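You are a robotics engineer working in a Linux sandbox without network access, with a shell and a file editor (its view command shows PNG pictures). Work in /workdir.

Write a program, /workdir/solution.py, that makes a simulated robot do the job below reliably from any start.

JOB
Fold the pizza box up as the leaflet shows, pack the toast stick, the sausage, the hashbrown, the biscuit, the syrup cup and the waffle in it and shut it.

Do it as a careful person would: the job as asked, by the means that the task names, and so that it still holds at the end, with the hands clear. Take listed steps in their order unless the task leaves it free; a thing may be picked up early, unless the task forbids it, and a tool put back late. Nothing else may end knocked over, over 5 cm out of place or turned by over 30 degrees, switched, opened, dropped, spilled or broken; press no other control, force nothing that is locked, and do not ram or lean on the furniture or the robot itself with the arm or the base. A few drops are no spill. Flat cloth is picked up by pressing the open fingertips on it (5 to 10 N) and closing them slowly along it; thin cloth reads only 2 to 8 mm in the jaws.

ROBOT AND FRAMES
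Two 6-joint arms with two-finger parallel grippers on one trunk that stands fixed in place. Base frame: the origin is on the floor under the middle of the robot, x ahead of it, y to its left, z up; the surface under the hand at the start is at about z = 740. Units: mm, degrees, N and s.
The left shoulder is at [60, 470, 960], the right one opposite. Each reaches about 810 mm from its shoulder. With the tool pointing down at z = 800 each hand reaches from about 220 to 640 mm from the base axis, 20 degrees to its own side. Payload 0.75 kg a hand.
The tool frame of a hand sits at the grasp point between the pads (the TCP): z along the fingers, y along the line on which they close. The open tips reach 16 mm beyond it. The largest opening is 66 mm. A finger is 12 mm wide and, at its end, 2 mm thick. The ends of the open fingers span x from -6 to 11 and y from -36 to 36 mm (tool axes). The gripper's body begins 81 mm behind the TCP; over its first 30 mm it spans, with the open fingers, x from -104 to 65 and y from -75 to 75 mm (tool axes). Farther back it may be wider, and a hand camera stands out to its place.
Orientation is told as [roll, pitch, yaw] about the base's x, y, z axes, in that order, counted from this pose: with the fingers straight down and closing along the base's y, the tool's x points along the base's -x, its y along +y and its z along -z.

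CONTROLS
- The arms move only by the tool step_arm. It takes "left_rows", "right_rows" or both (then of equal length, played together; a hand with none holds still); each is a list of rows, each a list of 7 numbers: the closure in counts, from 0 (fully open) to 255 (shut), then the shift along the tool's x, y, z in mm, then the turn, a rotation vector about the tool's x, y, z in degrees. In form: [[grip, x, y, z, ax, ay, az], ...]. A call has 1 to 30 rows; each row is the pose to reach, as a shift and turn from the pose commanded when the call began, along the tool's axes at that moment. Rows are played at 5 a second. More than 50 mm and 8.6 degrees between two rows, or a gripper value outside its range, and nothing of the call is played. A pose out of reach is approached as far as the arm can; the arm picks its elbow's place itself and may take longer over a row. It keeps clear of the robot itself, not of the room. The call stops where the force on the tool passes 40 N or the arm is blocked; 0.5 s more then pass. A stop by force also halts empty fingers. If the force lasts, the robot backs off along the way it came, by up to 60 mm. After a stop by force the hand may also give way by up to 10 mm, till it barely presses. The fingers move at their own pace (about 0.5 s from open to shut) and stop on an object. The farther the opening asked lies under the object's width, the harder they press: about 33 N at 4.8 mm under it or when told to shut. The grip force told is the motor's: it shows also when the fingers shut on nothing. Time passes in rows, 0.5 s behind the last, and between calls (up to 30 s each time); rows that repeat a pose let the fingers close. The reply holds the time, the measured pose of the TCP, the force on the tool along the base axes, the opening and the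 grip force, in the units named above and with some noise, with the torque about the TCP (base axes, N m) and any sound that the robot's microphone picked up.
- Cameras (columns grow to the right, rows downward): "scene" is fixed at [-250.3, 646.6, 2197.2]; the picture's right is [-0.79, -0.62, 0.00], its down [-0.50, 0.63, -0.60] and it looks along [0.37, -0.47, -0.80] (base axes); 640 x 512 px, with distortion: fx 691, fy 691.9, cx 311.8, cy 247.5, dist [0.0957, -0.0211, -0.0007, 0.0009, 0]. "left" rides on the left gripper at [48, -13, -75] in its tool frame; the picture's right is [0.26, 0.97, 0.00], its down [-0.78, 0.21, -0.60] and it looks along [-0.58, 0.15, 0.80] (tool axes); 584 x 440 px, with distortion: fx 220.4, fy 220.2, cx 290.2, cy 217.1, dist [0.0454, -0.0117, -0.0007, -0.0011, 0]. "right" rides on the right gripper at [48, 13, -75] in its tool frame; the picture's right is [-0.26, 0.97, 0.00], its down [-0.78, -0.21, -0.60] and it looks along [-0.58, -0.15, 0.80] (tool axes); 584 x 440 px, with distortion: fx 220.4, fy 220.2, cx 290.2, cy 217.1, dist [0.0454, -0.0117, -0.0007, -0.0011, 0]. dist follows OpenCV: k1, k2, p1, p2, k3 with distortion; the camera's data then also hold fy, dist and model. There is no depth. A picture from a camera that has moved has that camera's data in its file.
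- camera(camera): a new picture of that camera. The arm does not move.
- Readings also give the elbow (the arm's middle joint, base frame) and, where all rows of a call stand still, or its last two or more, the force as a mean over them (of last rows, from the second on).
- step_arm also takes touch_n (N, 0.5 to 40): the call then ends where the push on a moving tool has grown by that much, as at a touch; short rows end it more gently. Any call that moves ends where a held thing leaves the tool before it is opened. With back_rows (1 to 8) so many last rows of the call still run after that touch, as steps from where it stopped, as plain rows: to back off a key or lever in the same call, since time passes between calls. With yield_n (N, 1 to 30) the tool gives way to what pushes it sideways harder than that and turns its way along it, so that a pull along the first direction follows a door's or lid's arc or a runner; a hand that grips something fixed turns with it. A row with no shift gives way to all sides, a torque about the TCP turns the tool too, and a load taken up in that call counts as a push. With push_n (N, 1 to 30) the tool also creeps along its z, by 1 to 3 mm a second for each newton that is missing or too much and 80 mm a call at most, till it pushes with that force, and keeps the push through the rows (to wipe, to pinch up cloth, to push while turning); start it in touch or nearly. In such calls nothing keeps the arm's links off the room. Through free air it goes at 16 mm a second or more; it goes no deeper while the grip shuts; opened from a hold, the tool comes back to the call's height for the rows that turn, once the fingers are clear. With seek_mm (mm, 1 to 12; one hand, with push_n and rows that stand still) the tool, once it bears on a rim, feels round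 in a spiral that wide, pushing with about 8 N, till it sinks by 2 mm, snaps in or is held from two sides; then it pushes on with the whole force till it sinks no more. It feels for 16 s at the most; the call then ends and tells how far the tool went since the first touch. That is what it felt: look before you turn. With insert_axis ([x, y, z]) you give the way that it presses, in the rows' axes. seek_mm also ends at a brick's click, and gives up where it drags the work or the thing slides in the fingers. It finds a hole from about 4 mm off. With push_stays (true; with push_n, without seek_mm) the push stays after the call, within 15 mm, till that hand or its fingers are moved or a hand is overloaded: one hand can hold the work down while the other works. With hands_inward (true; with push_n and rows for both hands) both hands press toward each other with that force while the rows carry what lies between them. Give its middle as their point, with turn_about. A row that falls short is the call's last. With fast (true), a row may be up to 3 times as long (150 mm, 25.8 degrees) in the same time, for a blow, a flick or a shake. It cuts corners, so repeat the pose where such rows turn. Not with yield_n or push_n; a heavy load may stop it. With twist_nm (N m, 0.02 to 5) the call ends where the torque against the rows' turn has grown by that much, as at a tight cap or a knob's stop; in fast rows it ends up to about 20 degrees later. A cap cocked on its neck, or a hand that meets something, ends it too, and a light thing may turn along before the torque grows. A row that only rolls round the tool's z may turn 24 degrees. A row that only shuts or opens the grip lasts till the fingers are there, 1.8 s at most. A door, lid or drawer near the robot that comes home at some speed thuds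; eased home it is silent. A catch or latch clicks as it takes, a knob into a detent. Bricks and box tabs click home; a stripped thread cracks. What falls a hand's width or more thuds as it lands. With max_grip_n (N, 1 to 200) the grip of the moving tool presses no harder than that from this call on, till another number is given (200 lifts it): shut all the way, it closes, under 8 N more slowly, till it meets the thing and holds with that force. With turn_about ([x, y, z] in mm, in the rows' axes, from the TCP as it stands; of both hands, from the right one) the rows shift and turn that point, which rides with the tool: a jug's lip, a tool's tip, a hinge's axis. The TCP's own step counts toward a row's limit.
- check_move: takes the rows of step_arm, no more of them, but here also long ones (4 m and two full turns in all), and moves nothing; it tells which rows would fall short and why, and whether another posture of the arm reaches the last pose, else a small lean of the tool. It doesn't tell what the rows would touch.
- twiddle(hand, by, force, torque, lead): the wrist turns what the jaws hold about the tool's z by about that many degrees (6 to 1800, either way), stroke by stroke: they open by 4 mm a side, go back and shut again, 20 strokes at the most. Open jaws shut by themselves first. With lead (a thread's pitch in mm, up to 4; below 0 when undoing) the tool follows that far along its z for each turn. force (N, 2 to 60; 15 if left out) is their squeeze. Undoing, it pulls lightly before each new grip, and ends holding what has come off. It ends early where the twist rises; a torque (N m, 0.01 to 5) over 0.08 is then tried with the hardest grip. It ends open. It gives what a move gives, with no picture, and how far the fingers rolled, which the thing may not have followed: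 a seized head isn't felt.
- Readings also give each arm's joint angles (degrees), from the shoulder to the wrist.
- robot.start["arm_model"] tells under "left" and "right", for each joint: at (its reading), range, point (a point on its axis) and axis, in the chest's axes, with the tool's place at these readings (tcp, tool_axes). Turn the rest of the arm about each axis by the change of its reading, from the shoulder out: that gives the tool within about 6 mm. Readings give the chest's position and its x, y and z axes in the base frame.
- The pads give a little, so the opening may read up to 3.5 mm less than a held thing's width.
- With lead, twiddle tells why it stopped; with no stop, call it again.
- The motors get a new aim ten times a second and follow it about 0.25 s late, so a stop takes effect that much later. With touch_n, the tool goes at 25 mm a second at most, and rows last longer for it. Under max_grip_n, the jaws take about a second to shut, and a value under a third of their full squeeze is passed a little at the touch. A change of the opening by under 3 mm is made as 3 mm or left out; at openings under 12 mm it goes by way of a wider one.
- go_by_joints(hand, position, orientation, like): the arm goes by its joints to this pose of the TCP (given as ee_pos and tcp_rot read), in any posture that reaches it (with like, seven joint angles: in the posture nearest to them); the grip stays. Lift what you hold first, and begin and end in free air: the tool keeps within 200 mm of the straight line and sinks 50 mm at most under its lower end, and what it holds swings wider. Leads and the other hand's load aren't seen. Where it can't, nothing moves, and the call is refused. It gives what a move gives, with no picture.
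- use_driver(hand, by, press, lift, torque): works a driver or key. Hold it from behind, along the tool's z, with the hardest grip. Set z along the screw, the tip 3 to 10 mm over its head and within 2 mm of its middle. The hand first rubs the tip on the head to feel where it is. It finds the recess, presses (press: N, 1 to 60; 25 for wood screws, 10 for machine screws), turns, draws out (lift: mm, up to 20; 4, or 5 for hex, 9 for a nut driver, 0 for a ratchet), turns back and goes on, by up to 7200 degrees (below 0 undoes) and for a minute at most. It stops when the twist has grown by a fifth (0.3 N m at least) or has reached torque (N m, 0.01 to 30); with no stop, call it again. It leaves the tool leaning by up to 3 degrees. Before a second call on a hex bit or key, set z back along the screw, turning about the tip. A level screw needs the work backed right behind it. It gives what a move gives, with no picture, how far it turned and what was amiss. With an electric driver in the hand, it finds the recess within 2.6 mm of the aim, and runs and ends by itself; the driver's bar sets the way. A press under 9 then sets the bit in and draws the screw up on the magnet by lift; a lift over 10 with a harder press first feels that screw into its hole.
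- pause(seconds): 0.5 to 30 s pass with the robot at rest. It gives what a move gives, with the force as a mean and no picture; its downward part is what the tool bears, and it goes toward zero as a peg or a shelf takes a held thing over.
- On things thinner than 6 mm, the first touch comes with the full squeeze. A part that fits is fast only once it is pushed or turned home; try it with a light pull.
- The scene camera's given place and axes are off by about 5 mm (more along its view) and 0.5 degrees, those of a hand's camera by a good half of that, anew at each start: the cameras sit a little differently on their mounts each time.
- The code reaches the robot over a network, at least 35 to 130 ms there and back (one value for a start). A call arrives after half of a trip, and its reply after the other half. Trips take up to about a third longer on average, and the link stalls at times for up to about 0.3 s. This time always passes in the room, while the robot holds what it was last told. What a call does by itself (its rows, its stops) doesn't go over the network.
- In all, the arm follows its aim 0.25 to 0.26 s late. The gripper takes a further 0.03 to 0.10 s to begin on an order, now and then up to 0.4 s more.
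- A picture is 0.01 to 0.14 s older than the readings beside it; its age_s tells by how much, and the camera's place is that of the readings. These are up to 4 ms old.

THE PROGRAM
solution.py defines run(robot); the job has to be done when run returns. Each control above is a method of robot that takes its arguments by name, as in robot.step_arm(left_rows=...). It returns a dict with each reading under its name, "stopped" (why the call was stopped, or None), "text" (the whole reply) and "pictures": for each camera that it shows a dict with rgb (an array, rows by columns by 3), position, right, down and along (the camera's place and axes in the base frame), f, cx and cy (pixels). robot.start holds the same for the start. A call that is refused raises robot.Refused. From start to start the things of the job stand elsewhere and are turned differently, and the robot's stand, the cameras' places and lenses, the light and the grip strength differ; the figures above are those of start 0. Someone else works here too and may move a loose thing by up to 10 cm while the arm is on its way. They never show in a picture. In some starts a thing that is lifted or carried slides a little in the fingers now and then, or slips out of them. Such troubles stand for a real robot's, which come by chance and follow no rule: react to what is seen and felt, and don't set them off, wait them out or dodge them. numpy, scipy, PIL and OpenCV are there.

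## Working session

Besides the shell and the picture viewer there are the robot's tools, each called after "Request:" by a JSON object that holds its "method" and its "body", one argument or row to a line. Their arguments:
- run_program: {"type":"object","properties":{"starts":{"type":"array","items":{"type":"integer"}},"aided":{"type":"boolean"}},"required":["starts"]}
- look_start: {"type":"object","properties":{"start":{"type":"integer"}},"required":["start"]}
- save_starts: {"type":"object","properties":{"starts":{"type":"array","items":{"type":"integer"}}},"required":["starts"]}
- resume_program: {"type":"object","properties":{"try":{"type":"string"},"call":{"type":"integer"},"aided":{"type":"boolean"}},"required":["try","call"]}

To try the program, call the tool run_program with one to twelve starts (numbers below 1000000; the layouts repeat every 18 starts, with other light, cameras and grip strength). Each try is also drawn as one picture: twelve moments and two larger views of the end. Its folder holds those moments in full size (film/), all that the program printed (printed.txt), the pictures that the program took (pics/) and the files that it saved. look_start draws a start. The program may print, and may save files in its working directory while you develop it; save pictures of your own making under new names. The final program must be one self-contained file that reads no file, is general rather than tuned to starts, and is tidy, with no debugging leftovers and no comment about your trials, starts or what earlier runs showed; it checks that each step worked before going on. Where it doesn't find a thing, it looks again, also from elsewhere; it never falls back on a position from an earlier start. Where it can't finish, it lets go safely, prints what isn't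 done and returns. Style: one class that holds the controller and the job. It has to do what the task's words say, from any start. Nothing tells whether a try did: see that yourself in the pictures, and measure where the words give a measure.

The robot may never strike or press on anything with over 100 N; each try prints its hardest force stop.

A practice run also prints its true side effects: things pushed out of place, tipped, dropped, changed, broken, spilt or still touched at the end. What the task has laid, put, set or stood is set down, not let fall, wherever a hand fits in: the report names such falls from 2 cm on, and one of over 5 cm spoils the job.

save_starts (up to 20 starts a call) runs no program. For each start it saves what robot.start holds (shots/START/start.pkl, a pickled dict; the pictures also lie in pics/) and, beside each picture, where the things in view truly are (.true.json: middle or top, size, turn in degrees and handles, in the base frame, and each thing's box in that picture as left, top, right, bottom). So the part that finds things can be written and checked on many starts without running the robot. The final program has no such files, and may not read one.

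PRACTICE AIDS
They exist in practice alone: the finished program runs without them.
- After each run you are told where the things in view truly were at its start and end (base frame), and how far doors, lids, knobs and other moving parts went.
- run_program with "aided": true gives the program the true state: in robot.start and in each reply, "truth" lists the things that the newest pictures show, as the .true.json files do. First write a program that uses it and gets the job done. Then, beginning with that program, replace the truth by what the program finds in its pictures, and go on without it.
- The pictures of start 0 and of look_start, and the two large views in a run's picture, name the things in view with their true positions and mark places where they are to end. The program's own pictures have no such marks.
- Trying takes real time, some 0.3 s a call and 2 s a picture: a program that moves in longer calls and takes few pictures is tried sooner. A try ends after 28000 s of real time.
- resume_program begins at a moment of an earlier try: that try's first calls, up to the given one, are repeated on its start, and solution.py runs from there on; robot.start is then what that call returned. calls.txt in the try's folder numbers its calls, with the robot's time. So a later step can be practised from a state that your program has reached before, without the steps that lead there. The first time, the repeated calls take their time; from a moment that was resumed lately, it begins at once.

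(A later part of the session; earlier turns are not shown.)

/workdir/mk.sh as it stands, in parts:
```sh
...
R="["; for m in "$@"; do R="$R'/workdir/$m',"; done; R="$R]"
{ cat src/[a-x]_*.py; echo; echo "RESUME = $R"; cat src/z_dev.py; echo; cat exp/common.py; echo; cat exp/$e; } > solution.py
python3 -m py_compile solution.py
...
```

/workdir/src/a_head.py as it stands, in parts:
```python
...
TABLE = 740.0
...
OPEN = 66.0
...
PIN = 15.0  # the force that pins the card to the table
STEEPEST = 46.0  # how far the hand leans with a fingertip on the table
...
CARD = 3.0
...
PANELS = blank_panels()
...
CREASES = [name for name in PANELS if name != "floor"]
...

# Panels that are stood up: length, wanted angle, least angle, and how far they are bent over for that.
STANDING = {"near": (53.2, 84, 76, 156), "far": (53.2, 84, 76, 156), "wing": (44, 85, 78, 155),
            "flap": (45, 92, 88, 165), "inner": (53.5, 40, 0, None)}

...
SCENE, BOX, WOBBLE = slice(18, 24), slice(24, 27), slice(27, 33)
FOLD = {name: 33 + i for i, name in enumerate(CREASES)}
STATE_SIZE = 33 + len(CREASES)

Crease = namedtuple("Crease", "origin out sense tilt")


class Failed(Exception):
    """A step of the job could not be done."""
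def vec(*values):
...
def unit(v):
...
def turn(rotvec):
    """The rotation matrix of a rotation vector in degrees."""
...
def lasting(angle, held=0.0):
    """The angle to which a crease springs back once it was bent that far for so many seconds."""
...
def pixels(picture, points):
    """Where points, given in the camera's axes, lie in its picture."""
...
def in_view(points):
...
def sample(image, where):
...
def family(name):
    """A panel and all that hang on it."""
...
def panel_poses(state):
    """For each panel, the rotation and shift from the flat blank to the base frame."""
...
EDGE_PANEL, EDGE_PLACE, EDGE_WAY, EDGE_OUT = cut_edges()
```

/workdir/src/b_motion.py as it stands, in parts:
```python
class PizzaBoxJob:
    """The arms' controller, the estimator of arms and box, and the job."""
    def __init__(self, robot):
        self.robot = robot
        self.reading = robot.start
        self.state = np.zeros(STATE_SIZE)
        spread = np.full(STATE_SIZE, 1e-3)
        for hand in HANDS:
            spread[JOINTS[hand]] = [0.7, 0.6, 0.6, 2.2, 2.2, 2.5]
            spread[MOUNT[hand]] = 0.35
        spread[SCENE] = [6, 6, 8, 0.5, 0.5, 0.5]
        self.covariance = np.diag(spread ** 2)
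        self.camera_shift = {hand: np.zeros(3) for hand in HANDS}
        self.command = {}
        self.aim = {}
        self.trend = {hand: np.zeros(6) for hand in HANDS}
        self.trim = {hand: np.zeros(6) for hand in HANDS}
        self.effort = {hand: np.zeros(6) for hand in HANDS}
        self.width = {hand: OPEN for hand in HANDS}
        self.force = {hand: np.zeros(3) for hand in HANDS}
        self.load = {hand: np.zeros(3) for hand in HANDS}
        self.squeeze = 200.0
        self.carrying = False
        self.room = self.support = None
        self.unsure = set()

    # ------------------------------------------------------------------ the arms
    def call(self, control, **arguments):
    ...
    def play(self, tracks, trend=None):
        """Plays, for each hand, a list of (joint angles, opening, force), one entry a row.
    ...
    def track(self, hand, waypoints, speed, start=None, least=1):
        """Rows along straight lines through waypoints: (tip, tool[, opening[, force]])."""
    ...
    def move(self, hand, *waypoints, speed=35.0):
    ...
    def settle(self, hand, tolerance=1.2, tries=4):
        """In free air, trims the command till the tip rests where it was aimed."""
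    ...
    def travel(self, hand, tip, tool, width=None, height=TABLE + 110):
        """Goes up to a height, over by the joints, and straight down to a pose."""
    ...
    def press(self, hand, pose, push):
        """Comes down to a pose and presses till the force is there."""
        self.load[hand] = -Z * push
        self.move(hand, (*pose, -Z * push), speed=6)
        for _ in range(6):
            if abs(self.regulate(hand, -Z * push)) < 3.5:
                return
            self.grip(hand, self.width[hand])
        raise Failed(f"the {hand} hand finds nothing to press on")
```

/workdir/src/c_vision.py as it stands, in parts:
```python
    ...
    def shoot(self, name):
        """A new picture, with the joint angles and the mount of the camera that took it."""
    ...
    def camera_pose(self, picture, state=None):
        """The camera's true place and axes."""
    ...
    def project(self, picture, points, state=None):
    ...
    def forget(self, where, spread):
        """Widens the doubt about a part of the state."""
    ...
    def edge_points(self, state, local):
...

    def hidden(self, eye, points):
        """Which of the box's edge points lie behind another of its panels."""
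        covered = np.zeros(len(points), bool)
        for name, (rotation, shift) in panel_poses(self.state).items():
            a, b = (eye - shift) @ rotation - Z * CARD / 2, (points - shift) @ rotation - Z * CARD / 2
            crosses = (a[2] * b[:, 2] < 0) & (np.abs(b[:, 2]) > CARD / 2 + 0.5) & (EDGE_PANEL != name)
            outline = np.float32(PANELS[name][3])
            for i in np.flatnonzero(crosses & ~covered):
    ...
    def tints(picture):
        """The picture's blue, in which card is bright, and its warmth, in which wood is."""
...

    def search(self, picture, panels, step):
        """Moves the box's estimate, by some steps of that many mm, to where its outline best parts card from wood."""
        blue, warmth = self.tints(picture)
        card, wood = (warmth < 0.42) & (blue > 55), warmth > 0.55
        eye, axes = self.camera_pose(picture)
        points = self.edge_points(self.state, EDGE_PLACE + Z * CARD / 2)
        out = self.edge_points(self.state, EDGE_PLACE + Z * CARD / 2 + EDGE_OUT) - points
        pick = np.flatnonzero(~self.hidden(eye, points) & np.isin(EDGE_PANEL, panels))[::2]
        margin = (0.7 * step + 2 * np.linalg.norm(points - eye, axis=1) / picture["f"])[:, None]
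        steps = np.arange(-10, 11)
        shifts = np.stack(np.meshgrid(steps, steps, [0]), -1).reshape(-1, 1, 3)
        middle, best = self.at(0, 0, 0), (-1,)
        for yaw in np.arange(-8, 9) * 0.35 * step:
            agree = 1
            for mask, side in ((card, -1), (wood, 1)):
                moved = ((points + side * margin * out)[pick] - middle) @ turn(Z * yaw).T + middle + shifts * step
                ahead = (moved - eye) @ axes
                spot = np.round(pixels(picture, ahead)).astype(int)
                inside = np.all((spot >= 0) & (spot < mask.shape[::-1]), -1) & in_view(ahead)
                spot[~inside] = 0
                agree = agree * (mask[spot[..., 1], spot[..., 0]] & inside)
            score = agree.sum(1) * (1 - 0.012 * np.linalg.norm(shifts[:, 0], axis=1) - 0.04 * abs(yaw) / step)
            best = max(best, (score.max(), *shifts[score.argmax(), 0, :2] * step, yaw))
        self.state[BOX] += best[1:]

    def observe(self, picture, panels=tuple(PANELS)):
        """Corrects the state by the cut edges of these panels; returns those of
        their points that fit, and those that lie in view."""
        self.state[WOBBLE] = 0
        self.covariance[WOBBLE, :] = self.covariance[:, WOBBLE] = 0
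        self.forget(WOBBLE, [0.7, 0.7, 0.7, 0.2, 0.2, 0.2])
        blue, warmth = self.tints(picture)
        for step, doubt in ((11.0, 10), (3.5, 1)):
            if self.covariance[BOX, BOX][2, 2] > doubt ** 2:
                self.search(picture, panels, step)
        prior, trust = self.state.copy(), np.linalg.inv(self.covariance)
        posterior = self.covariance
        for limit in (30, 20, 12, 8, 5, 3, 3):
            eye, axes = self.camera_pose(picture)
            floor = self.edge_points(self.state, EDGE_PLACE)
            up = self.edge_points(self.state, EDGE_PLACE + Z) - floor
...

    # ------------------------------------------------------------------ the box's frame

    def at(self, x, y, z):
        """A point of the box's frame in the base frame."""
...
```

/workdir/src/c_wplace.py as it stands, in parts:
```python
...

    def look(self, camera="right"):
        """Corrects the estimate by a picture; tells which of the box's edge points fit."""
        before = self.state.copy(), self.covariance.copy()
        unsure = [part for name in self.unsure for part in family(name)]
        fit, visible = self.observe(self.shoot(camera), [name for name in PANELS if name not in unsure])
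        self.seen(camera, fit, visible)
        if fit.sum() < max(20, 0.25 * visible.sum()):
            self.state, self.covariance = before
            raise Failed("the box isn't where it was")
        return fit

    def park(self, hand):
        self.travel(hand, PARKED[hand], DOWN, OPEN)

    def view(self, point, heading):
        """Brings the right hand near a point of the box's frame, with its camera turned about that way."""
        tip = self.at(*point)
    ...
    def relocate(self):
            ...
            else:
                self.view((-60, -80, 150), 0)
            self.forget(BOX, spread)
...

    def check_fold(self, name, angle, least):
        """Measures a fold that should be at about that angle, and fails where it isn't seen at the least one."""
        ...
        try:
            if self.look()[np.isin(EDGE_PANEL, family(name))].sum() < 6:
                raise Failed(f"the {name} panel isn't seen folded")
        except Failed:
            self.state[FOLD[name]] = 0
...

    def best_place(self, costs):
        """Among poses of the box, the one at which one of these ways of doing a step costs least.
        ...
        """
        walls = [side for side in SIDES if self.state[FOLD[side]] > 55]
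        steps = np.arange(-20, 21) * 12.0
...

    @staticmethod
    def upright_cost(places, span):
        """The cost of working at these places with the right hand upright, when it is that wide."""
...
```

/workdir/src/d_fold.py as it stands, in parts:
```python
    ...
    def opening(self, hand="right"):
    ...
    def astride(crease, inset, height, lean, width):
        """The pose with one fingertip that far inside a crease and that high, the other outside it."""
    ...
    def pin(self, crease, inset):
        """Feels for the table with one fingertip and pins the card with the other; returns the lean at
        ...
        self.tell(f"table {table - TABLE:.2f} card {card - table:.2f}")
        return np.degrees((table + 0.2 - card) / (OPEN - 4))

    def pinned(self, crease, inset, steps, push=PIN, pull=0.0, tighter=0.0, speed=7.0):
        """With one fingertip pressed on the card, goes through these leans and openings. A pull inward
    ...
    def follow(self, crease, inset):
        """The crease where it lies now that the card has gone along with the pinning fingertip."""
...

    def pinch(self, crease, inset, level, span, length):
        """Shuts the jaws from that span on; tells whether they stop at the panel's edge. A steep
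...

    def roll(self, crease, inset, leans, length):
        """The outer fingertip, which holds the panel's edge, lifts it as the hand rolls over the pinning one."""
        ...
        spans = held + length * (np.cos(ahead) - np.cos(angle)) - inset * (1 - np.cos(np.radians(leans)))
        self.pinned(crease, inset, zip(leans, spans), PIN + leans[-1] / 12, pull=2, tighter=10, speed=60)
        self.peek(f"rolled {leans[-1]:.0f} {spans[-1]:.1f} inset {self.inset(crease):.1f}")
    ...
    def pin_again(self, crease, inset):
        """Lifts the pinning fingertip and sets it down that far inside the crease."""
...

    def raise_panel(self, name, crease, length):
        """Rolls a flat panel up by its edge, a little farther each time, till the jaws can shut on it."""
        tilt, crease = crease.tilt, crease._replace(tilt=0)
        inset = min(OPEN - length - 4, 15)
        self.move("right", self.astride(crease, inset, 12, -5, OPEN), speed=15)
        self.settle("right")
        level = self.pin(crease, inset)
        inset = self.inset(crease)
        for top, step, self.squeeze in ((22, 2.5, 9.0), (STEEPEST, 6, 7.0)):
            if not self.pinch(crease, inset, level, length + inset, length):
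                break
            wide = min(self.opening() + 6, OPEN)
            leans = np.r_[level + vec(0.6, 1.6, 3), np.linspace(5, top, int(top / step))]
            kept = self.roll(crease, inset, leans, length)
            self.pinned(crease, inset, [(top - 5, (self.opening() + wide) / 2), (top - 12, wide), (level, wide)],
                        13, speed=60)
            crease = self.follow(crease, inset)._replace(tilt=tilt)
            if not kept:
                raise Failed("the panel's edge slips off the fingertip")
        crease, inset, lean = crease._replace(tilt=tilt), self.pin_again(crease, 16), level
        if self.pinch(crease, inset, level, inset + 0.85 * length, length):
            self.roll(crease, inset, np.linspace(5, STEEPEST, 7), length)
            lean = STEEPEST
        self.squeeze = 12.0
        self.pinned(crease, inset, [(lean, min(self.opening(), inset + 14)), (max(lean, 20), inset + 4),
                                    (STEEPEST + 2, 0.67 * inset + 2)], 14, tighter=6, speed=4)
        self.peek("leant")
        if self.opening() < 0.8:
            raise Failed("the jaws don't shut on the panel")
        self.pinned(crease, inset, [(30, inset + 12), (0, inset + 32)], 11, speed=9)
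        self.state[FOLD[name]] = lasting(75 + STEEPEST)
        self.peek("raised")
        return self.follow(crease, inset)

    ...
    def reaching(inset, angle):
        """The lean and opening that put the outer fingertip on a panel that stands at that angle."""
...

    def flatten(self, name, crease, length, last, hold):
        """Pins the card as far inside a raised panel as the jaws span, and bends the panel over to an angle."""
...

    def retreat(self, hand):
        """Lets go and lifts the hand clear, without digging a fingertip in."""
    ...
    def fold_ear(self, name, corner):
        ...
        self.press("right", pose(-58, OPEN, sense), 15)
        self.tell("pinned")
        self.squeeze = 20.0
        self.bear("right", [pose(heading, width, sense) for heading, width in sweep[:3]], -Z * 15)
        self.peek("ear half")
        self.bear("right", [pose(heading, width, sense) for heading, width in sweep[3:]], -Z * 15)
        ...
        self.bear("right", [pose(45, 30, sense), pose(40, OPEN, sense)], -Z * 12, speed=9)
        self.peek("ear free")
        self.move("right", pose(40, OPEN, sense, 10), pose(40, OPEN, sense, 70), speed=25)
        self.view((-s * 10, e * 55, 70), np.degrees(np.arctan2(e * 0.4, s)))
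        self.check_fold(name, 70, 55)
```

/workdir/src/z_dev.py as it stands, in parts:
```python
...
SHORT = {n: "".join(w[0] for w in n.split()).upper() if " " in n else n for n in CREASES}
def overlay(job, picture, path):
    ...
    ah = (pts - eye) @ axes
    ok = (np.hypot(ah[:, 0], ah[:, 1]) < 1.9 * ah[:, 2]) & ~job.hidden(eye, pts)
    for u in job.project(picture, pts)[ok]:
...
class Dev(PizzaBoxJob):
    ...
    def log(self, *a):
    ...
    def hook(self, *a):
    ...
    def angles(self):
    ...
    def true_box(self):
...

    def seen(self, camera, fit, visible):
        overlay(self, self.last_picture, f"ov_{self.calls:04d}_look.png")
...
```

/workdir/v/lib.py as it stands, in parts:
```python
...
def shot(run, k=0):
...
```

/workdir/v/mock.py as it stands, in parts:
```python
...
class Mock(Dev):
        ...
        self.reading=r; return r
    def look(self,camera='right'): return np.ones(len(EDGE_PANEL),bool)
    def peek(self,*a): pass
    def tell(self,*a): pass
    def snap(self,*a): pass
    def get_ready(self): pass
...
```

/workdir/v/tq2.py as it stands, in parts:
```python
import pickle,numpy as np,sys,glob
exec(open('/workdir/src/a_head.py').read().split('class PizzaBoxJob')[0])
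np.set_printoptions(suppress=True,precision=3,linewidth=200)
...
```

```bash
cd /workdir && python3 - <<'E'
p='src/c_vision.py'; s=open(p).read()
a=s.index('    def search(self'); b=s.index('    # ------------------------------------------------------------------ the box\'s frame')
s=s[:a]+'''    def search(self, picture, panels, step):
        """The state with the box moved, by some steps of that many mm, to where its outline best parts card from wood."""
        blue, warmth = self.tints(picture)
        card, wood = (warmth < 0.42) & (blue > 55), warmth > 0.55
        eye, axes = self.camera_pose(picture)
        points = self.edge_points(self.state, EDGE_PLACE + Z * CARD / 2)
        out = self.edge_points(self.state, EDGE_PLACE + Z * CARD / 2 + EDGE_OUT) - points
        pick = np.flatnonzero(~self.hidden(eye, points, self.state) & np.isin(EDGE_PANEL, panels))[::2]
        ray = unit(points - eye)
        out = unit(out - ray * (out * ray).sum(1, keepdims=True))
        margin = (0.7 * step + 2 * np.linalg.norm(points - eye, axis=1) / picture["f"])[:, None]
        steps = np.arange(-10, 11)
        shifts = np.stack(np.meshgrid(steps, steps, [0]), -1).reshape(-1, 1, 3)
        middle, best = self.at(0, 0, 0), (-np.inf,)
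        for yaw in np.arange(-8, 9) * 0.35 * step:
            spots = []
            for side in (-1, 1):
                moved = ((points + side * margin * out)[pick] - middle) @ turn(Z * yaw).T + middle + shifts * step
                ahead = (moved - eye) @ axes
                spot = np.round(pixels(picture, ahead)).astype(int)
                inside = np.all((spot >= 0) & (spot < card.shape[::-1]), -1) & in_view(ahead)
                spots.append((spot[..., 1] * inside, spot[..., 0] * inside))
            score = ((card[spots[0]] & wood[spots[1]]).sum(1) - 0.5 * (wood[spots[0]] & inside).sum(1)
                     - 0.5 * np.linalg.norm(shifts[:, 0], axis=1) - 1.5 * abs(yaw) / step)
            best = max(best, (score.max(), *shifts[score.argmax(), 0, :2] * step, yaw))
        state = self.state.copy()
        state[BOX] += best[1:]
        return state

    def fit_edges(self, picture, state, prior, panels):
        """Fits the state, from a guess, to the cut edges of these panels."""
        blue, warmth = self.tints(picture)
        trust = np.linalg.inv(self.covariance)
        loose = np.diag(self.covariance) > 1e-4
        for limit in (24, 14, 8, 5, 3, 3):
            eye, axes = self.camera_pose(picture, state)
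            floor = self.edge_points(state, EDGE_PLACE)
            up = self.edge_points(state, EDGE_PLACE + Z) - floor
            local = EDGE_PLACE + np.outer(((eye - floor) * up).sum(1) > 0, Z * CARD)

            def seen(state, at=local):
                return self.project(picture, self.edge_points(state, at), state)

            spot = seen(state)
            normal = unit(seen(state, local + EDGE_WAY) - spot)[:, ::-1] * [-1, 1]
            normal *= np.sign(((seen(state, local + EDGE_OUT) - spot) * normal).sum(1))[:, None]
            slope = np.zeros((len(spot), STATE_SIZE))
            slope[:, loose] = np.stack([((seen(state + d) - spot) * normal).sum(1) / 0.01
                                        for d in np.eye(STATE_SIZE)[loose] * 0.01], 1)
            points = self.edge_points(state, local)
            visible = (np.isin(EDGE_PANEL, panels) & in_view((points - eye) @ axes) & ~self.hidden(eye, points, state)
                       & np.all((spot > 4) & (spot < vec(*blue.shape[::-1]) - 5), 1))
            doubt = np.sqrt(np.einsum("ij,jk,ik->i", slope, self.covariance, slope))
            span = np.minimum(limit, 3 + 3 * doubt)[:, None]
            steps = np.arange(-limit - 4, limit + 4.01, 0.5)
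            where = spot[:, None] + steps[:, None] * normal[:, None]
            b, w = sample(blue, where), sample(warmth, where)
            steps = steps[8:-8]
            fall = b[:, 6:-10] - b[:, 10:-6]
            card_ends = (w[:, 2:-14] < 0.42) & (b[:, 2:-14] > 55) & (np.maximum(w[:, 13:-3], w[:, 16:]) > w[:, 2:-14] + 0.25)
            score = fall * card_ends * (np.abs(steps) <= span) * (1 - 0.3 * (steps / span) ** 2)
            k, i = score[:, 1:-1].argmax(1) + 1, np.arange(len(spot))
            before, peak, after = fall[i, k - 1], fall[i, k], fall[i, k + 1]
            usable = visible & (score[i, k] > 12) & (peak >= before) & (peak >= after)
            miss = steps[k] + 0.25 * (before - after) / np.minimum(before - 2 * peak + after, -1e-6)
            step = np.zeros(STATE_SIZE)
            for round_ in range(6):
                noise = max(0.5, limit / (3 + 1.5 * round_))
                weight = usable * 0.2 / noise ** 2 / (1 + ((miss - slope @ step) / noise) ** 2) ** 2
                posterior = np.linalg.inv(slope.T @ (slope * weight[:, None]) + trust)
                step = posterior @ (slope.T @ (weight * miss) - trust @ (state - prior))
            state = state + step
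        wrong = visible & (w[:, :6].min(1) > 0.55) & (b[:, :6].min(1) > 15)
        return Fit(state, (posterior + posterior.T) / 2, (usable & (np.abs(miss - slope @ step) < 1.2)).sum(), wrong.sum())

    def observe(self, picture):
        """Corrects the state by a picture of the box, trying several guesses where the doubt is wide."""
        self.state[WOBBLE] = 0
        self.covariance[WOBBLE, :] = self.covariance[:, WOBBLE] = 0
        self.forget(WOBBLE, [0.7, 0.7, 0.7, 0.2, 0.2, 0.2])
        doubt = np.sqrt(np.diag(self.covariance))
        unsure = [name for name in CREASES if doubt[FOLD[name]] > 10]
        panels = [name for name in PANELS if not any(name in family(other) for other in unsure)]
        guesses = [self.state] + [self.search(picture, panels, step)
                                  for step, least in ((3.5, 1), (11.0, 10)) if doubt[BOX][2] > least]

        def best_of(fits):
            return max(fits, key=lambda fit: fit.right - fit.wrong)

        best = best_of(self.fit_edges(picture, guess, self.state, panels) for guess in guesses)
        for name in unsure:
            panels += [name] + [other for other in family(name) if other not in unsure]
            guesses = np.tile([best.state, self.state], (5, 1, 1))
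            guesses[1:, :, FOLD[name]] = [[0], [35], [65], [90]]
            best = best_of(self.fit_edges(picture, guess, prior, panels) for guess, prior in guesses)
        self.seen(picture, best)
        if best.right < 16 + 3 * best.wrong:
            raise Failed("the box isn't where it was")
        self.state, self.covariance = best.state, best.covariance

'''+s[b:]
s=s.replace("    def hidden(self, eye, points):","    @staticmethod\n    def hidden(eye, points, state):").replace("in panel_poses(self.state).items():\n            a, b","in panel_poses(state).items():\n            a, b")
open(p,'w').write(s)

p='src/a_head.py'; s=open(p).read()
s=s.replace('''Crease = namedtuple("Crease", "origin out sense tilt")
''','''Crease = namedtuple("Crease", "origin out sense tilt")
Fit = namedtuple("Fit", "state covariance right wrong")  # with the numbers of edge points that fit and that lie on wood
''')
s=s.replace('"inner": (53.5, 40, 0, None)}','"inner": (53.5, 70, 45, None)}')
open(p,'w').write(s)

p='src/b_motion.py'; s=open(p).read()
s=s.replace("        self.unsure = set()\n","")
s=s.replace('''        self.move(hand, (*pose, -Z * push), speed=6)
''','''        self.play({hand: self.track(hand, [pose], 6) + self.track(hand, [(*pose, -Z * push)], 99, least=2)[-1:]}, 0.4 * self.heading(hand, pose))
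''')
s=s.replace('''        self.play({hand: self.track(hand, [pose], 6) + self.track(hand, [(*pose, -Z * push)], 99, least=2)[-1:]}, 0.4 * self.heading(hand, pose))
''','''        track = self.track(hand, [pose], 6)
        self.play({hand: track + [(*track[-1][:2], -Z * push * share) for share in (0, 0.5, 1)]})
''')
open(p,'w').write(s)

p='src/c_wplace.py'; s=open(p).read()
a=s.index('    def look(self'); b=s.index('    def park(self')
s=s[:a]+'''    def look(self, camera="right"):
        self.observe(self.shoot(camera))

    def angle(self, name):
        """A fold's angle; 0 while it is in doubt."""
        return self.state[FOLD[name]] * (self.covariance[FOLD[name], FOLD[name]] < 7 ** 2)

    def disturb(self, name, angle):
        """Notes that a panel is being worked on, and should end at about that angle."""
        self.state[FOLD[name]] = angle
        self.forget(FOLD[name], 15)
        self.forget(BOX, [8, 8, 3])
        for other in CREASES:
            self.forget(FOLD[other], 3 * (self.state[FOLD[other]] > 20) * (name in family(other)))

'''+s[b:]
a=s.index('    def check_fold(self'); b=s.index('    def best_place(self'); s=s[:a]+s[b:]
s=s.replace("if self.state[FOLD[side]] > 55]","if self.angle(side) > 55]")
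s=s.replace("self.view((-60, -80, 150), 0)","self.view((10, -80, 210), 0)")
open(p,'w').write(s)

p='src/d_fold.py'; s=open(p).read()
s=s.replace("return np.degrees((table + 0.2 - card) / (OPEN - 4))","return np.degrees((table + 0.6 - card) / (OPEN - 4))")
a=s.index('    def pinch(self'); b=s.index('    def roll(self')
s=s[:a]+'''    def pinch(self, crease, inset, lean, span, length):
        """Shuts the jaws from that span on; tells whether they stop at the panel's edge. A steep
        panel doesn't stop them: it rises along the outer finger."""
        while span > inset + 0.35 * length:
            self.pinned(crease, inset, [(lean, span - 5 * (lean > 20))] * 2, PIN + 2, pull=2, tighter=10, speed=60)
            self.tell(f"pinch {span:.1f} inset {self.inset(crease):.1f}")
            if self.opening() > span - 8:
                return True
            span = self.opening() - 1
        return False

'''+s[b:]
s=s.replace("PIN + leans[-1] / 12, pull=2","PIN + 3, pull=2")
a=s.index('    def raise_panel(self'); b=s.index('    @staticmethod\n    def reaching(')
s=s[:a]+'''    def raise_panel(self, name, crease, length):
        """Rolls a flat panel up by its edge, a little farther each time, till the jaws can shut on it."""
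        tilt, crease = crease.tilt, crease._replace(tilt=0)
        inset = min(OPEN - length - 4, 15)
        self.move("right", self.astride(crease, inset, 12, -5, OPEN), speed=15)
        self.settle("right")
        level = self.pin(crease, inset)
        inset = self.inset(crease)
        self.disturb(name, 62)
        for count in range(6):
            self.squeeze = 8.0 if count else 10.0
            lean = level
            if not self.pinch(crease, inset, level, inset + length * (0.88 if count > 1 else 1), length):
                break
            wide = min(self.opening() + 6, OPEN)
            lean = STEEPEST if count else 21
            start = np.linspace(level + 0.3, 1, 6) if count == 0 else [level + 1, level + 3]
            if not self.roll(crease, inset, np.r_[start, np.linspace(3, lean, 9)], length):
                raise Failed("the panel's edge slips off the fingertip")
            if count > 1 and not self.pinch(crease, inset, lean, self.opening() - 1, length):
                break
            self.pinned(crease, inset, [(lean - 5, (self.opening() + wide) / 2), (lean - 12, wide), (level, wide)],
                        11, speed=60)
            crease = self.follow(crease, inset)._replace(tilt=tilt)
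            if count:
                inset = self.pin_again(crease, 16)
        self.squeeze = 12.0
        self.pinned(crease, inset, [(max(lean, 20), inset + 6), (STEEPEST + 2, 0.67 * inset + 2)], 12, tighter=6, speed=4)
        self.peek("leant")
        self.pinned(crease, inset, [(30, inset + 12), (0, inset + 32)], 8, speed=7)
        return self.follow(crease, inset)

'''+s[b:]
a=s.index('    def flatten(self'); b=s.index('    def retreat(self')
s=s[:a]+'''    def flatten(self, name, crease, length, last):
        """Pins the card as far inside a raised panel as the jaws span, and holds the panel bent over to an angle."""
        inset = min(length + 4, OPEN - length * np.cos(np.radians(self.angle(name))) - 6)
        self.move("right", self.astride(crease, inset, 60, -1, OPEN), self.astride(crease, inset, 8, -1, OPEN), speed=15)
        self.settle("right")
        self.press("right", self.astride(crease, inset, CARD, -1, OPEN), PIN)
        inset = self.inset(crease)
        self.disturb(name, lasting(last, HOLD))
        sweep = [self.reaching(inset, angle) for angle in np.linspace(85, last, 7)]
        self.squeeze = 15.0
        self.pinned(crease, inset, sweep, PIN + 3, speed=6)
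        self.peek(f"swept {last:.0f} inset {inset:.1f} {self.inset(crease):.1f}")
        self.call("pause", seconds=HOLD)
        self.pinned(crease, inset, sweep[-2::-1] + [(0, OPEN)], 8, speed=6)
        return self.follow(crease, inset)

    def stand_up(self, name, along):
        """Raises a flat panel and bends it over so far that it springs back to about upright."""
        length, wanted, least, last = STANDING[name.split()[-1]]
        for count in range(5):
            self.travel("right", *self.astride(self.crease(name, along), 50 if self.state[FOLD[name]] > 45 else 18,
                                               62, 0, OPEN), height=TABLE + 62 if count else TABLE + 110)
            self.look()
            angle, crease = self.angle(name), self.crease(name, along)
            self.log("crease", name, along, crease.sense, crease.tilt, round(angle))
            if angle >= least:
                return
            if angle < 45:
                crease = self.raise_panel(name, crease, length)
            else:
                last = min(last + (wanted - angle) / 0.65 * (angle > 72), 178)
                crease = self.flatten(name, crease, length, last)
            inset = self.inset(crease)
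            self.move("right", self.astride(crease, inset, 8, 0, self.width["right"]),
                      self.astride(crease, max(inset, 25), 14, 0, OPEN), speed=15)
        raise Failed(f"the {name} panel doesn't stand")

'''+s[b:]
s=s.replace('''        self.look()
        self.unsure.add(name)
''','''        self.look()
''')
s=s.replace('''        self.tell("pinned")
''','''        self.tell("pinned")
        self.disturb(name, 74)
        self.hook("ear")
''')
s=s.replace('''        self.peek("ear free")
''','''        self.peek("ear free")
        self.hook("ear end")
''')
s=s.replace('''        self.check_fold(name, 70, 55)''','''        self.look()
        if self.angle(name) < 55:
            raise Failed(f"the {name} isn't folded in")''')
s=s.replace("tries=5","tries=6")
open(p,'w').write(s)
s=open('src/a_head.py').read()
s=s.replace('''# Panels that are stood up''','''HOLD = 15.0  # how long a crease is held bent so that it sets
# Panels that are stood up''')
open('src/a_head.py','w').write(s)

p='src/z_dev.py'; s=open(p).read()
a=s.index('    def seen(self'); b=s.index('    def snap(self')
s=s[:a]+'''    def seen(self, picture, fit):
        keep, self.state = self.state, fit.state
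        overlay(self, picture, f"ov_{self.calls:04d}_look.png")
        sd = np.sqrt(np.diag(fit.covariance))
        self.log("look", picture["name"], f"{fit.right}/{fit.wrong}", "d", self.state[BOX] - self.true_box() if self.truth else self.state[BOX],
                 " ".join(f"{SHORT[n]}={self.state[FOLD[n]]:.0f}~{sd[FOLD[n]]:.0f}/{self.angles().get(n, np.nan):.0f}" for n in CREASES
                          if sd[FOLD[n]] > 5 or np.sqrt(self.covariance[FOLD[n], FOLD[n]]) > 5 or abs(self.angles().get(n, self.state[FOLD[n]]) - self.state[FOLD[n]]) > 3))
        self.state = keep

'''+s[b:]
s=s.replace("~job.hidden(eye, pts)","~job.hidden(eye, pts, job.state)")
open(p,'w').write(s)
s=open('v/mock.py').read()
s=s.replace("    def look(self,camera='right'): return np.ones(len(EDGE_PANEL),bool)","    def look(self,camera='right'): self.covariance=np.diag(np.minimum(np.diag(self.covariance),1))")
open('v/mock.py','w').write(s)
E
cat > v/t10.py <<'E'
exec(open('/workdir/v/lib.py').read())
import time
def seen(self,p,fit): print('   ',fit.right,fit.wrong,fit.state[BOX],{n:(round(fit.state[FOLD[n]]),round(fit.covariance[FOLD[n],FOLD[n]]**.5)) for n in CREASES if self.covariance[FOLD[n],FOLD[n]]>20})
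PizzaBoxJob.seen=seen
for run,k,names in (('044_start2','0145',['far']),('044_start12','0090',['near']),('044_start12','0138',['near front ear']),('044_start12','0147',['near front ear']),('044_start12','0167',['far front ear']),('044_start8','0091',['near']),('044_start8','0099',['near']),('044_start8','0029',['far']),('044_start8','0093',[])):
    j,p,t=shot(run,k); print(run,k,t['pizza box']['centre'],{n[10:]:a['now'] for n,a in t.items() if abs(a.get('now',0))>3})
    for n in names: j.disturb(n,j.state[FOLD[n]])
    t0=time.time()
    try: j.observe(p)
    except Failed as e: print('    FAILED')
    print('    %.1fs'%(time.time()-t0))
E
python3 v/t10.py
```

```text
044_start2 0145 [474.0, -272.0, 741.0] {'right side': 80.5}
    145 0 [ 469.91 -268.63  -51.91] {'far': (-1, 1)}
    1.4s
044_start12 0090 [474.0, -252.0, 741.0] {'right side': 65.2, 'left side': 81.6}
    65 0 [ 466.97 -252.16  -48.17] {'near': (66, 1)}
    1.4s
044_start12 0138 [469.0, -250.0, 741.0] {'right front ear': 73.7, 'right side': 73.2, 'left side': 81.4}
    61 0 [ 463.46 -250.22  -47.82] {'near front ear': (67, 2)}
    1.5s
044_start12 0147 [469.0, -250.0, 741.0] {'right front ear': 73.7, 'right side': 73.2, 'left side': 81.4}
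    57 0 [ 457.47 -244.98  -47.94] {'near front ear': (41, 2)}
    1.6s
044_start12 0167 [471.0, -259.0, 742.0] {'right front ear': 73.5, 'right side': 73.3, 'left front ear': 74.1, 'left side': 73.5}
    64 0 [ 465.59 -257.98  -47.57] {'far front ear': (72, 1)}
    1.5s
044_start8 0091 [398.0, -332.0, 741.0] {'right side': 63.3, 'left side': 63.8}
    64 0 [ 397.64 -333.72  -23.52] {'near': (65, 1)}
    1.4s
044_start8 0099 [398.0, -332.0, 741.0] {'right side': 63.3, 'left side': 63.8}
    81 0 [ 400.14 -333.2   -23.3 ] {'near': (85, 16)}
    1.4s
044_start8 0029 [344.0, -327.0, 741.0] {'left side': 4.6}
    85 0 [ 342.43 -327.91   13.93] {'far': (4, 1)}
    1.4s
044_start8 0093 [398.0, -332.0, 741.0] {'right side': 63.3, 'left side': 63.8}
    17 11 [ 384.32 -328.08  -23.51] {'near': (85, 5)}
    FAILED
    0.2s
```

```bash
cd /workdir; ls; ls src exp v; wc -l src/*.py; cat mk.sh; cat src/a_head.py
```

```text
__pycache__
cam.py
ctl.py
exp
fit0.py
job.py
kin.py
lg.sh
lg1.sh
lgs.sh
mk.sh
pics
runs
shots
solution.py
src
src_old1
src_old2
src_old3
start0
v
exp:
common.py
e1.py
e10.py
e11.py
e12.py
e13.py
e14.py
e2.py
e3.py
e4.py
e5.py
e6.py
e7.py
e8.py
e9.py

src:
a_head.py
b_motion.py
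c_vision.py
c_wplace.py
d_fold.py
e_walls.py
x_job.py
z_dev.py

v:
a.png
b.png
dump.py
film.py
geo.py
lay.py
lay2.py
lib.py
map.py
mock.py
mosaic.png
occ.py
res.pkl
scenes0.png
scenes1.png
scenes2.png
t1.py
t10.py
t2.py
t3.py
t4.py
t5.py
t6.py
t7.py
t8.py
t9.py
tops.py
tops2.py
tq.py
tq2.py
  256 src/a_head.py
  228 src/b_motion.py
  265 src/c_vision.py
  148 src/c_wplace.py
  266 src/d_fold.py
   22 src/e_walls.py
   36 src/x_job.py
  146 src/z_dev.py
 1367 total
#!/bin/bash
# usage: mk.sh experiment.py [resume mark files...]
cd /workdir
e=$1; shift
R="["; for m in "$@"; do R="$R'/workdir/$m',"; done; R="$R]"
{ cat src/[a-x]_*.py; echo; echo "RESUME = $R"; cat src/z_dev.py; echo; cat exp/common.py; echo; cat exp/$e; } > solution.py
python3 -m py_compile solution.py
for m in "$@"; do python3 -c "
import pickle;print('$m: resume at call',pickle.load(open('$m','rb'))['calls'])"; done
date
"""Folds a flat pizza box blank, packs six foods into it and shuts it.

Units are mm, degrees and N. A hand's pose is that of its tip: the middle of the line
between the two fingertips. The box frame lies on the table under the middle of the box's
floor, with y toward the front wall, x toward the far side wall and z up.
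"""
import re
from collections import namedtuple
from functools import partial

import cv2
import numpy as np
from scipy.ndimage import map_coordinates
from scipy.spatial.transform import Rotation

X, Y, Z = np.eye(3)
HANDS = ("left", "right")
TABLE = 740.0

# The arms.
SHOULDER = {"left": np.array([60.0, 470.0, 960.0]), "right": np.array([60.0, -470.0, 960.0])}
MIRROR = {"left": np.array([-1, 1, 1, -1, 1, -1]), "right": np.ones(6)}
UPPER_ARM, FOREARM, HAND_LENGTH = np.array([60.0, 0.0, 300.0]), 300.0, 199.7
JOINT_LOW = np.array([-172, -100, 24, -170, -102, -170])
JOINT_HIGH = np.array([172, 67, 174, 170, 122, 170])
STIFFNESS = np.array([1.4, 5.0, 5.3, 1.4, 2.5, 0.25])  # N m per degree
TIP = np.array([3.0, 0.0, 16.0])
DOWN = np.diag([-1.0, 1.0, -1.0])
OPEN = 66.0
TIP_THICKNESS, TIP_WIDTH = 2.3, 10.0
PIN = 15.0  # the force that pins the card to the table
STEEPEST = 46.0  # how far the hand leans with a fingertip on the table

PARKED = {"left": np.array([290.0, 470.0, 1000.0]), "right": np.array([190.0, -700.0, 1060.0])}
BEAM = 200.0  # no part of a hand may come nearer to the robot's frame than this x

# The map of the table.
MAP_CORNER, MAP_SIZE, MAP_STEP = np.array([0.0, -1100.0]), (1000, 1800), 5.0

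# The blank: for each panel its parent, a point and the axis of its crease, and its outline.
CARD = 3.0


def mirrored(half):
    return half + [(-x, y) for x, y in half[::-1]]


def blank_panels():
    panels = {
        "floor": (None, (0, 0), X, mirrored([(96.5, 101.5), (96.5, -101.5)])),
        "front": ("floor", (0, 101.5), X, mirrored([(97.8, 154.6), (97.8, 101.5)])),
        "top": ("front", (0, 154.6), X, mirrored([(92.5, 161.4), (96.5, 154.6)])),
        "inner": ("top", (0, 161.4), X, mirrored(
            [(36, 211.5), (37.5, 214.3), (68.5, 214.3), (70, 211.5), (92.5, 211.5), (92.5, 161.4)])),
        "back": ("floor", (0, -101.5), -X, mirrored([(96.5, -101.5), (96.5, -157.2)])),
        "lid": ("back", (0, -157.2), -X, mirrored([(92, -157.2), (92, -346)])),
        "flap": ("lid", (0, -346), -X, mirrored([(87, -346), (75, -391)])),
    }
    for name, s in (("far", 1), ("near", -1)):
        parts = {
            name: ("floor", (96.5, 0), -s * Y, [(96.5, 98), (149.7, 98), (149.7, -98), (96.5, -98)]),
            name + " front ear": (name, (0, 98), X, [
                (99.7, 98), (99.7, 157), (138, 157), (148, 137.5), (148, 98)]),
            name + " back ear": (name, (0, -98), -X, [
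                (148, -98), (148, -140), (138, -160.3), (99.7, -160.3), (99.7, -98)]),
            name + " wing": ("lid", (92, 0), -s * Y, [
                (92, -162), (104, -166), (120, -181.5), (136, -208), (136, -323), (92, -340.5)]),
        }
        for part, (parent, (x, y), axis, outline) in parts.items():
            panels[part] = (parent, (s * x, y), axis, [(s * a, b) for a, b in outline][::s])
    return panels


PANELS = blank_panels()
SIDES = {"near": -1, "far": 1}
CREASES = [name for name in PANELS if name != "floor"]
SLOTS = [[(s * 35, 97.6), (s * 35, 92), (s * 71, 92), (s * 71, 97.6)][::s] for s in (1, -1)]

HOLD = 15.0  # how long a crease is held bent so that it sets
# Panels that are stood up: length, wanted angle, least angle, and how far they are bent over for that.
STANDING = {"near": (53.2, 84, 76, 156), "far": (53.2, 84, 76, 156), "wing": (44, 85, 78, 155),
            "flap": (45, 92, 88, 165), "inner": (53.5, 70, 45, None)}

# Where each quantity sits in the estimator's state.
JOINTS = {"left": slice(0, 6), "right": slice(6, 12)}
MOUNT = {"left": slice(12, 15), "right": slice(15, 18)}
SCENE, BOX, WOBBLE = slice(18, 24), slice(24, 27), slice(27, 33)
FOLD = {name: 33 + i for i, name in enumerate(CREASES)}
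STATE_SIZE = 33 + len(CREASES)


Crease = namedtuple("Crease", "origin out sense tilt")
Fit = namedtuple("Fit", "state covariance right wrong")  # with the numbers of edge points that fit and that lie on wood


class Failed(Exception):
    """A step of the job could not be done."""


def vec(*values):
    return np.array(values, float)


def unit(v):
    return v / (np.linalg.norm(v, axis=-1, keepdims=True) + 1e-12)


def turn(rotvec):
    """The rotation matrix of a rotation vector in degrees."""
    return cv2.Rodrigues(np.radians(np.asarray(rotvec, float)))[0]


def turn_of(matrix):
    return Rotation.from_matrix(matrix).as_rotvec(degrees=True)


def from_rpy(rpy):
    return Rotation.from_euler("xyz", rpy, degrees=True).as_matrix() @ DOWN


def to_rpy(matrix):
    return Rotation.from_matrix(matrix @ DOWN).as_euler("xyz", degrees=True)


def wrap(angle, period=360.0):
    return (angle + period / 2) % period - period / 2


def excess(value):
    return np.maximum(value, 0)


def lasting(angle, held=0.0):
    """The angle to which a crease springs back once it was bent that far for so many seconds."""
    return (0.66 - 0.1 * np.exp(-held / 8)) * (angle - 13.4)


def links(hand, q):
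    """The elbow, the wrist, the tip, the tool's axes and the six joint axes."""
    q = q * MIRROR[hand]
    base = turn(Z * q[0])
    fore = base @ turn(Y * (q[1] + q[2]))
    rolled = fore @ turn(Z * q[3])
    tool = rolled @ turn(Y * q[4]) @ turn(Z * q[5])
    elbow = SHOULDER[hand] + base @ turn(Y * q[1]) @ UPPER_ARM
    wrist = elbow + fore[:, 2] * FOREARM
    axes = np.array([Z, base[:, 1], base[:, 1], fore[:, 2], rolled[:, 1], tool[:, 2]])
    return elbow, wrist, wrist + tool @ (TIP + Z * HAND_LENGTH), tool, axes * MIRROR[hand][:, None]


def forward(hand, q):
    return links(hand, q)[2:4]


def inverse(hand, tip, tool, like=None):
    """Joint angles for a pose, the wrist's nearest to `like`; None beyond the arm's reach."""
    wrist = tip - tool @ (TIP + Z * HAND_LENGTH) - SHOULDER[hand]
    upper = np.linalg.norm(UPPER_ARM)
    cosine = (wrist @ wrist - upper ** 2 - FOREARM ** 2) / (2 * upper * FOREARM)
    if abs(cosine) > 1:
        return None
    bend = np.arccos(cosine)
    lean = (np.arctan2(np.hypot(*wrist[:2]), wrist[2])
            - np.arctan2(FOREARM * np.sin(bend), upper + FOREARM * cosine))
    crook = np.arctan2(UPPER_ARM[0], UPPER_ARM[2])
    arm = np.degrees([np.arctan2(wrist[1], wrist[0]), lean - crook, bend + crook])
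    m = (turn(Z * arm[0]) @ turn(Y * (arm[1] + arm[2]))).T @ tool
    roll, pitch, spin = np.degrees([np.arctan2(m[1, 2], m[0, 2]), np.arccos(np.clip(m[2, 2], -1, 1)),
                                    np.arctan2(m[2, 1], -m[2, 0])])
    ways = [np.r_[arm, roll, pitch, spin] * MIRROR[hand],
            np.r_[arm, wrap(roll + 180), -pitch, wrap(spin + 180)] * MIRROR[hand]]
    if like is None:
        return min(ways, key=lambda q: abs(q[3]))
    return min(ways, key=lambda q: np.abs(q - like)[3:].sum())


def within_limits(q, margin=0.0):
    return q is not None and bool(np.all(q > JOINT_LOW + margin) and np.all(q < JOINT_HIGH - margin))


def pixels(picture, points):
    """Where points, given in the camera's axes, lie in its picture."""
    depth = np.maximum(points[..., 2], 1e-3)
    x, y = points[..., 0] / depth, points[..., 1] / depth
    r = np.minimum(x * x + y * y, 4)
    k1, k2, p1, p2, k3 = picture["dist"]
    gain = 1 + r * (k1 + r * (k2 + r * k3))
    return np.stack([picture["f"] * (x * gain + 2 * p1 * x * y + p2 * (r + 2 * x * x)) + picture["cx"],
                     picture["fy"] * (y * gain + p1 * (r + 2 * y * y) + 2 * p2 * x * y) + picture["cy"]], -1)


def in_view(points):
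    return np.hypot(points[..., 0], points[..., 1]) < 1.9 * points[..., 2]


def camera_axes(picture):
    return np.array([picture["right"], picture["down"], picture["along"]], float).T


def sample(image, where):
    return map_coordinates(image, [where[..., 1], where[..., 0]], order=1, mode="nearest")


def depth_map(mask):
    """How far inside a mask of the table each place lies; below zero outside it."""
    inner, outer = (cv2.distanceTransform(np.uint8(m), cv2.DIST_L2, 5) for m in (mask, ~mask))
    return (inner - outer) * MAP_STEP


def on_map(image, places):
    return sample(image, ((places[..., :2] - MAP_CORNER) / MAP_STEP)[..., ::-1])


def family(name):
    """A panel and all that hang on it."""
    return [name] + [other for child in CREASES if PANELS[child][0] == name for other in family(child)]


def panel_poses(state):
    """For each panel, the rotation and shift from the flat blank to the base frame."""
    x, y, yaw = state[BOX]
    poses = {"floor": (turn(Z * yaw), vec(x, y, TABLE))}
    for name in CREASES:
        parent, (px, py), axis, _ = PANELS[name]
        rotation, shift = poses[parent]
        pivot = vec(px, py, CARD / 2)
        folded = rotation @ turn(axis * state[FOLD[name]])
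        poses[name] = (folded, shift + rotation @ pivot - folded @ pivot)
    return poses


def cut_edges():
    """Points along the blank's cut edges: panel, place, direction and outward normal."""
    names, places, ways = [], [], []
    outlines = [(name, PANELS[name][3]) for name in PANELS] + [("floor", slot) for slot in SLOTS]
    for name, outline in outlines:
        for a, b in zip(outline, outline[1:] + outline[:1]):
            a, b = vec(*a, 0), vec(*b, 0)
            length = np.linalg.norm(b - a)
            if length < 9:
                continue
            way = (b - a) / length
            for s in np.linspace(3, length - 3, int(length / 5) + 1):
                beyond = a + way * s + np.cross(Z, way) * 1.0
                joined = any(cv2.pointPolygonTest(np.float32(other[3]), tuple(beyond[:2]), False) >= 0
                             for key, other in PANELS.items() if key != name)
                if not joined:
                    names.append(name)
                    places.append(a + way * s)
                    ways.append(way)
    return np.array(names), np.array(places), np.array(ways), np.cross(Z, ways)


EDGE_PANEL, EDGE_PLACE, EDGE_WAY, EDGE_OUT = cut_edges()
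```

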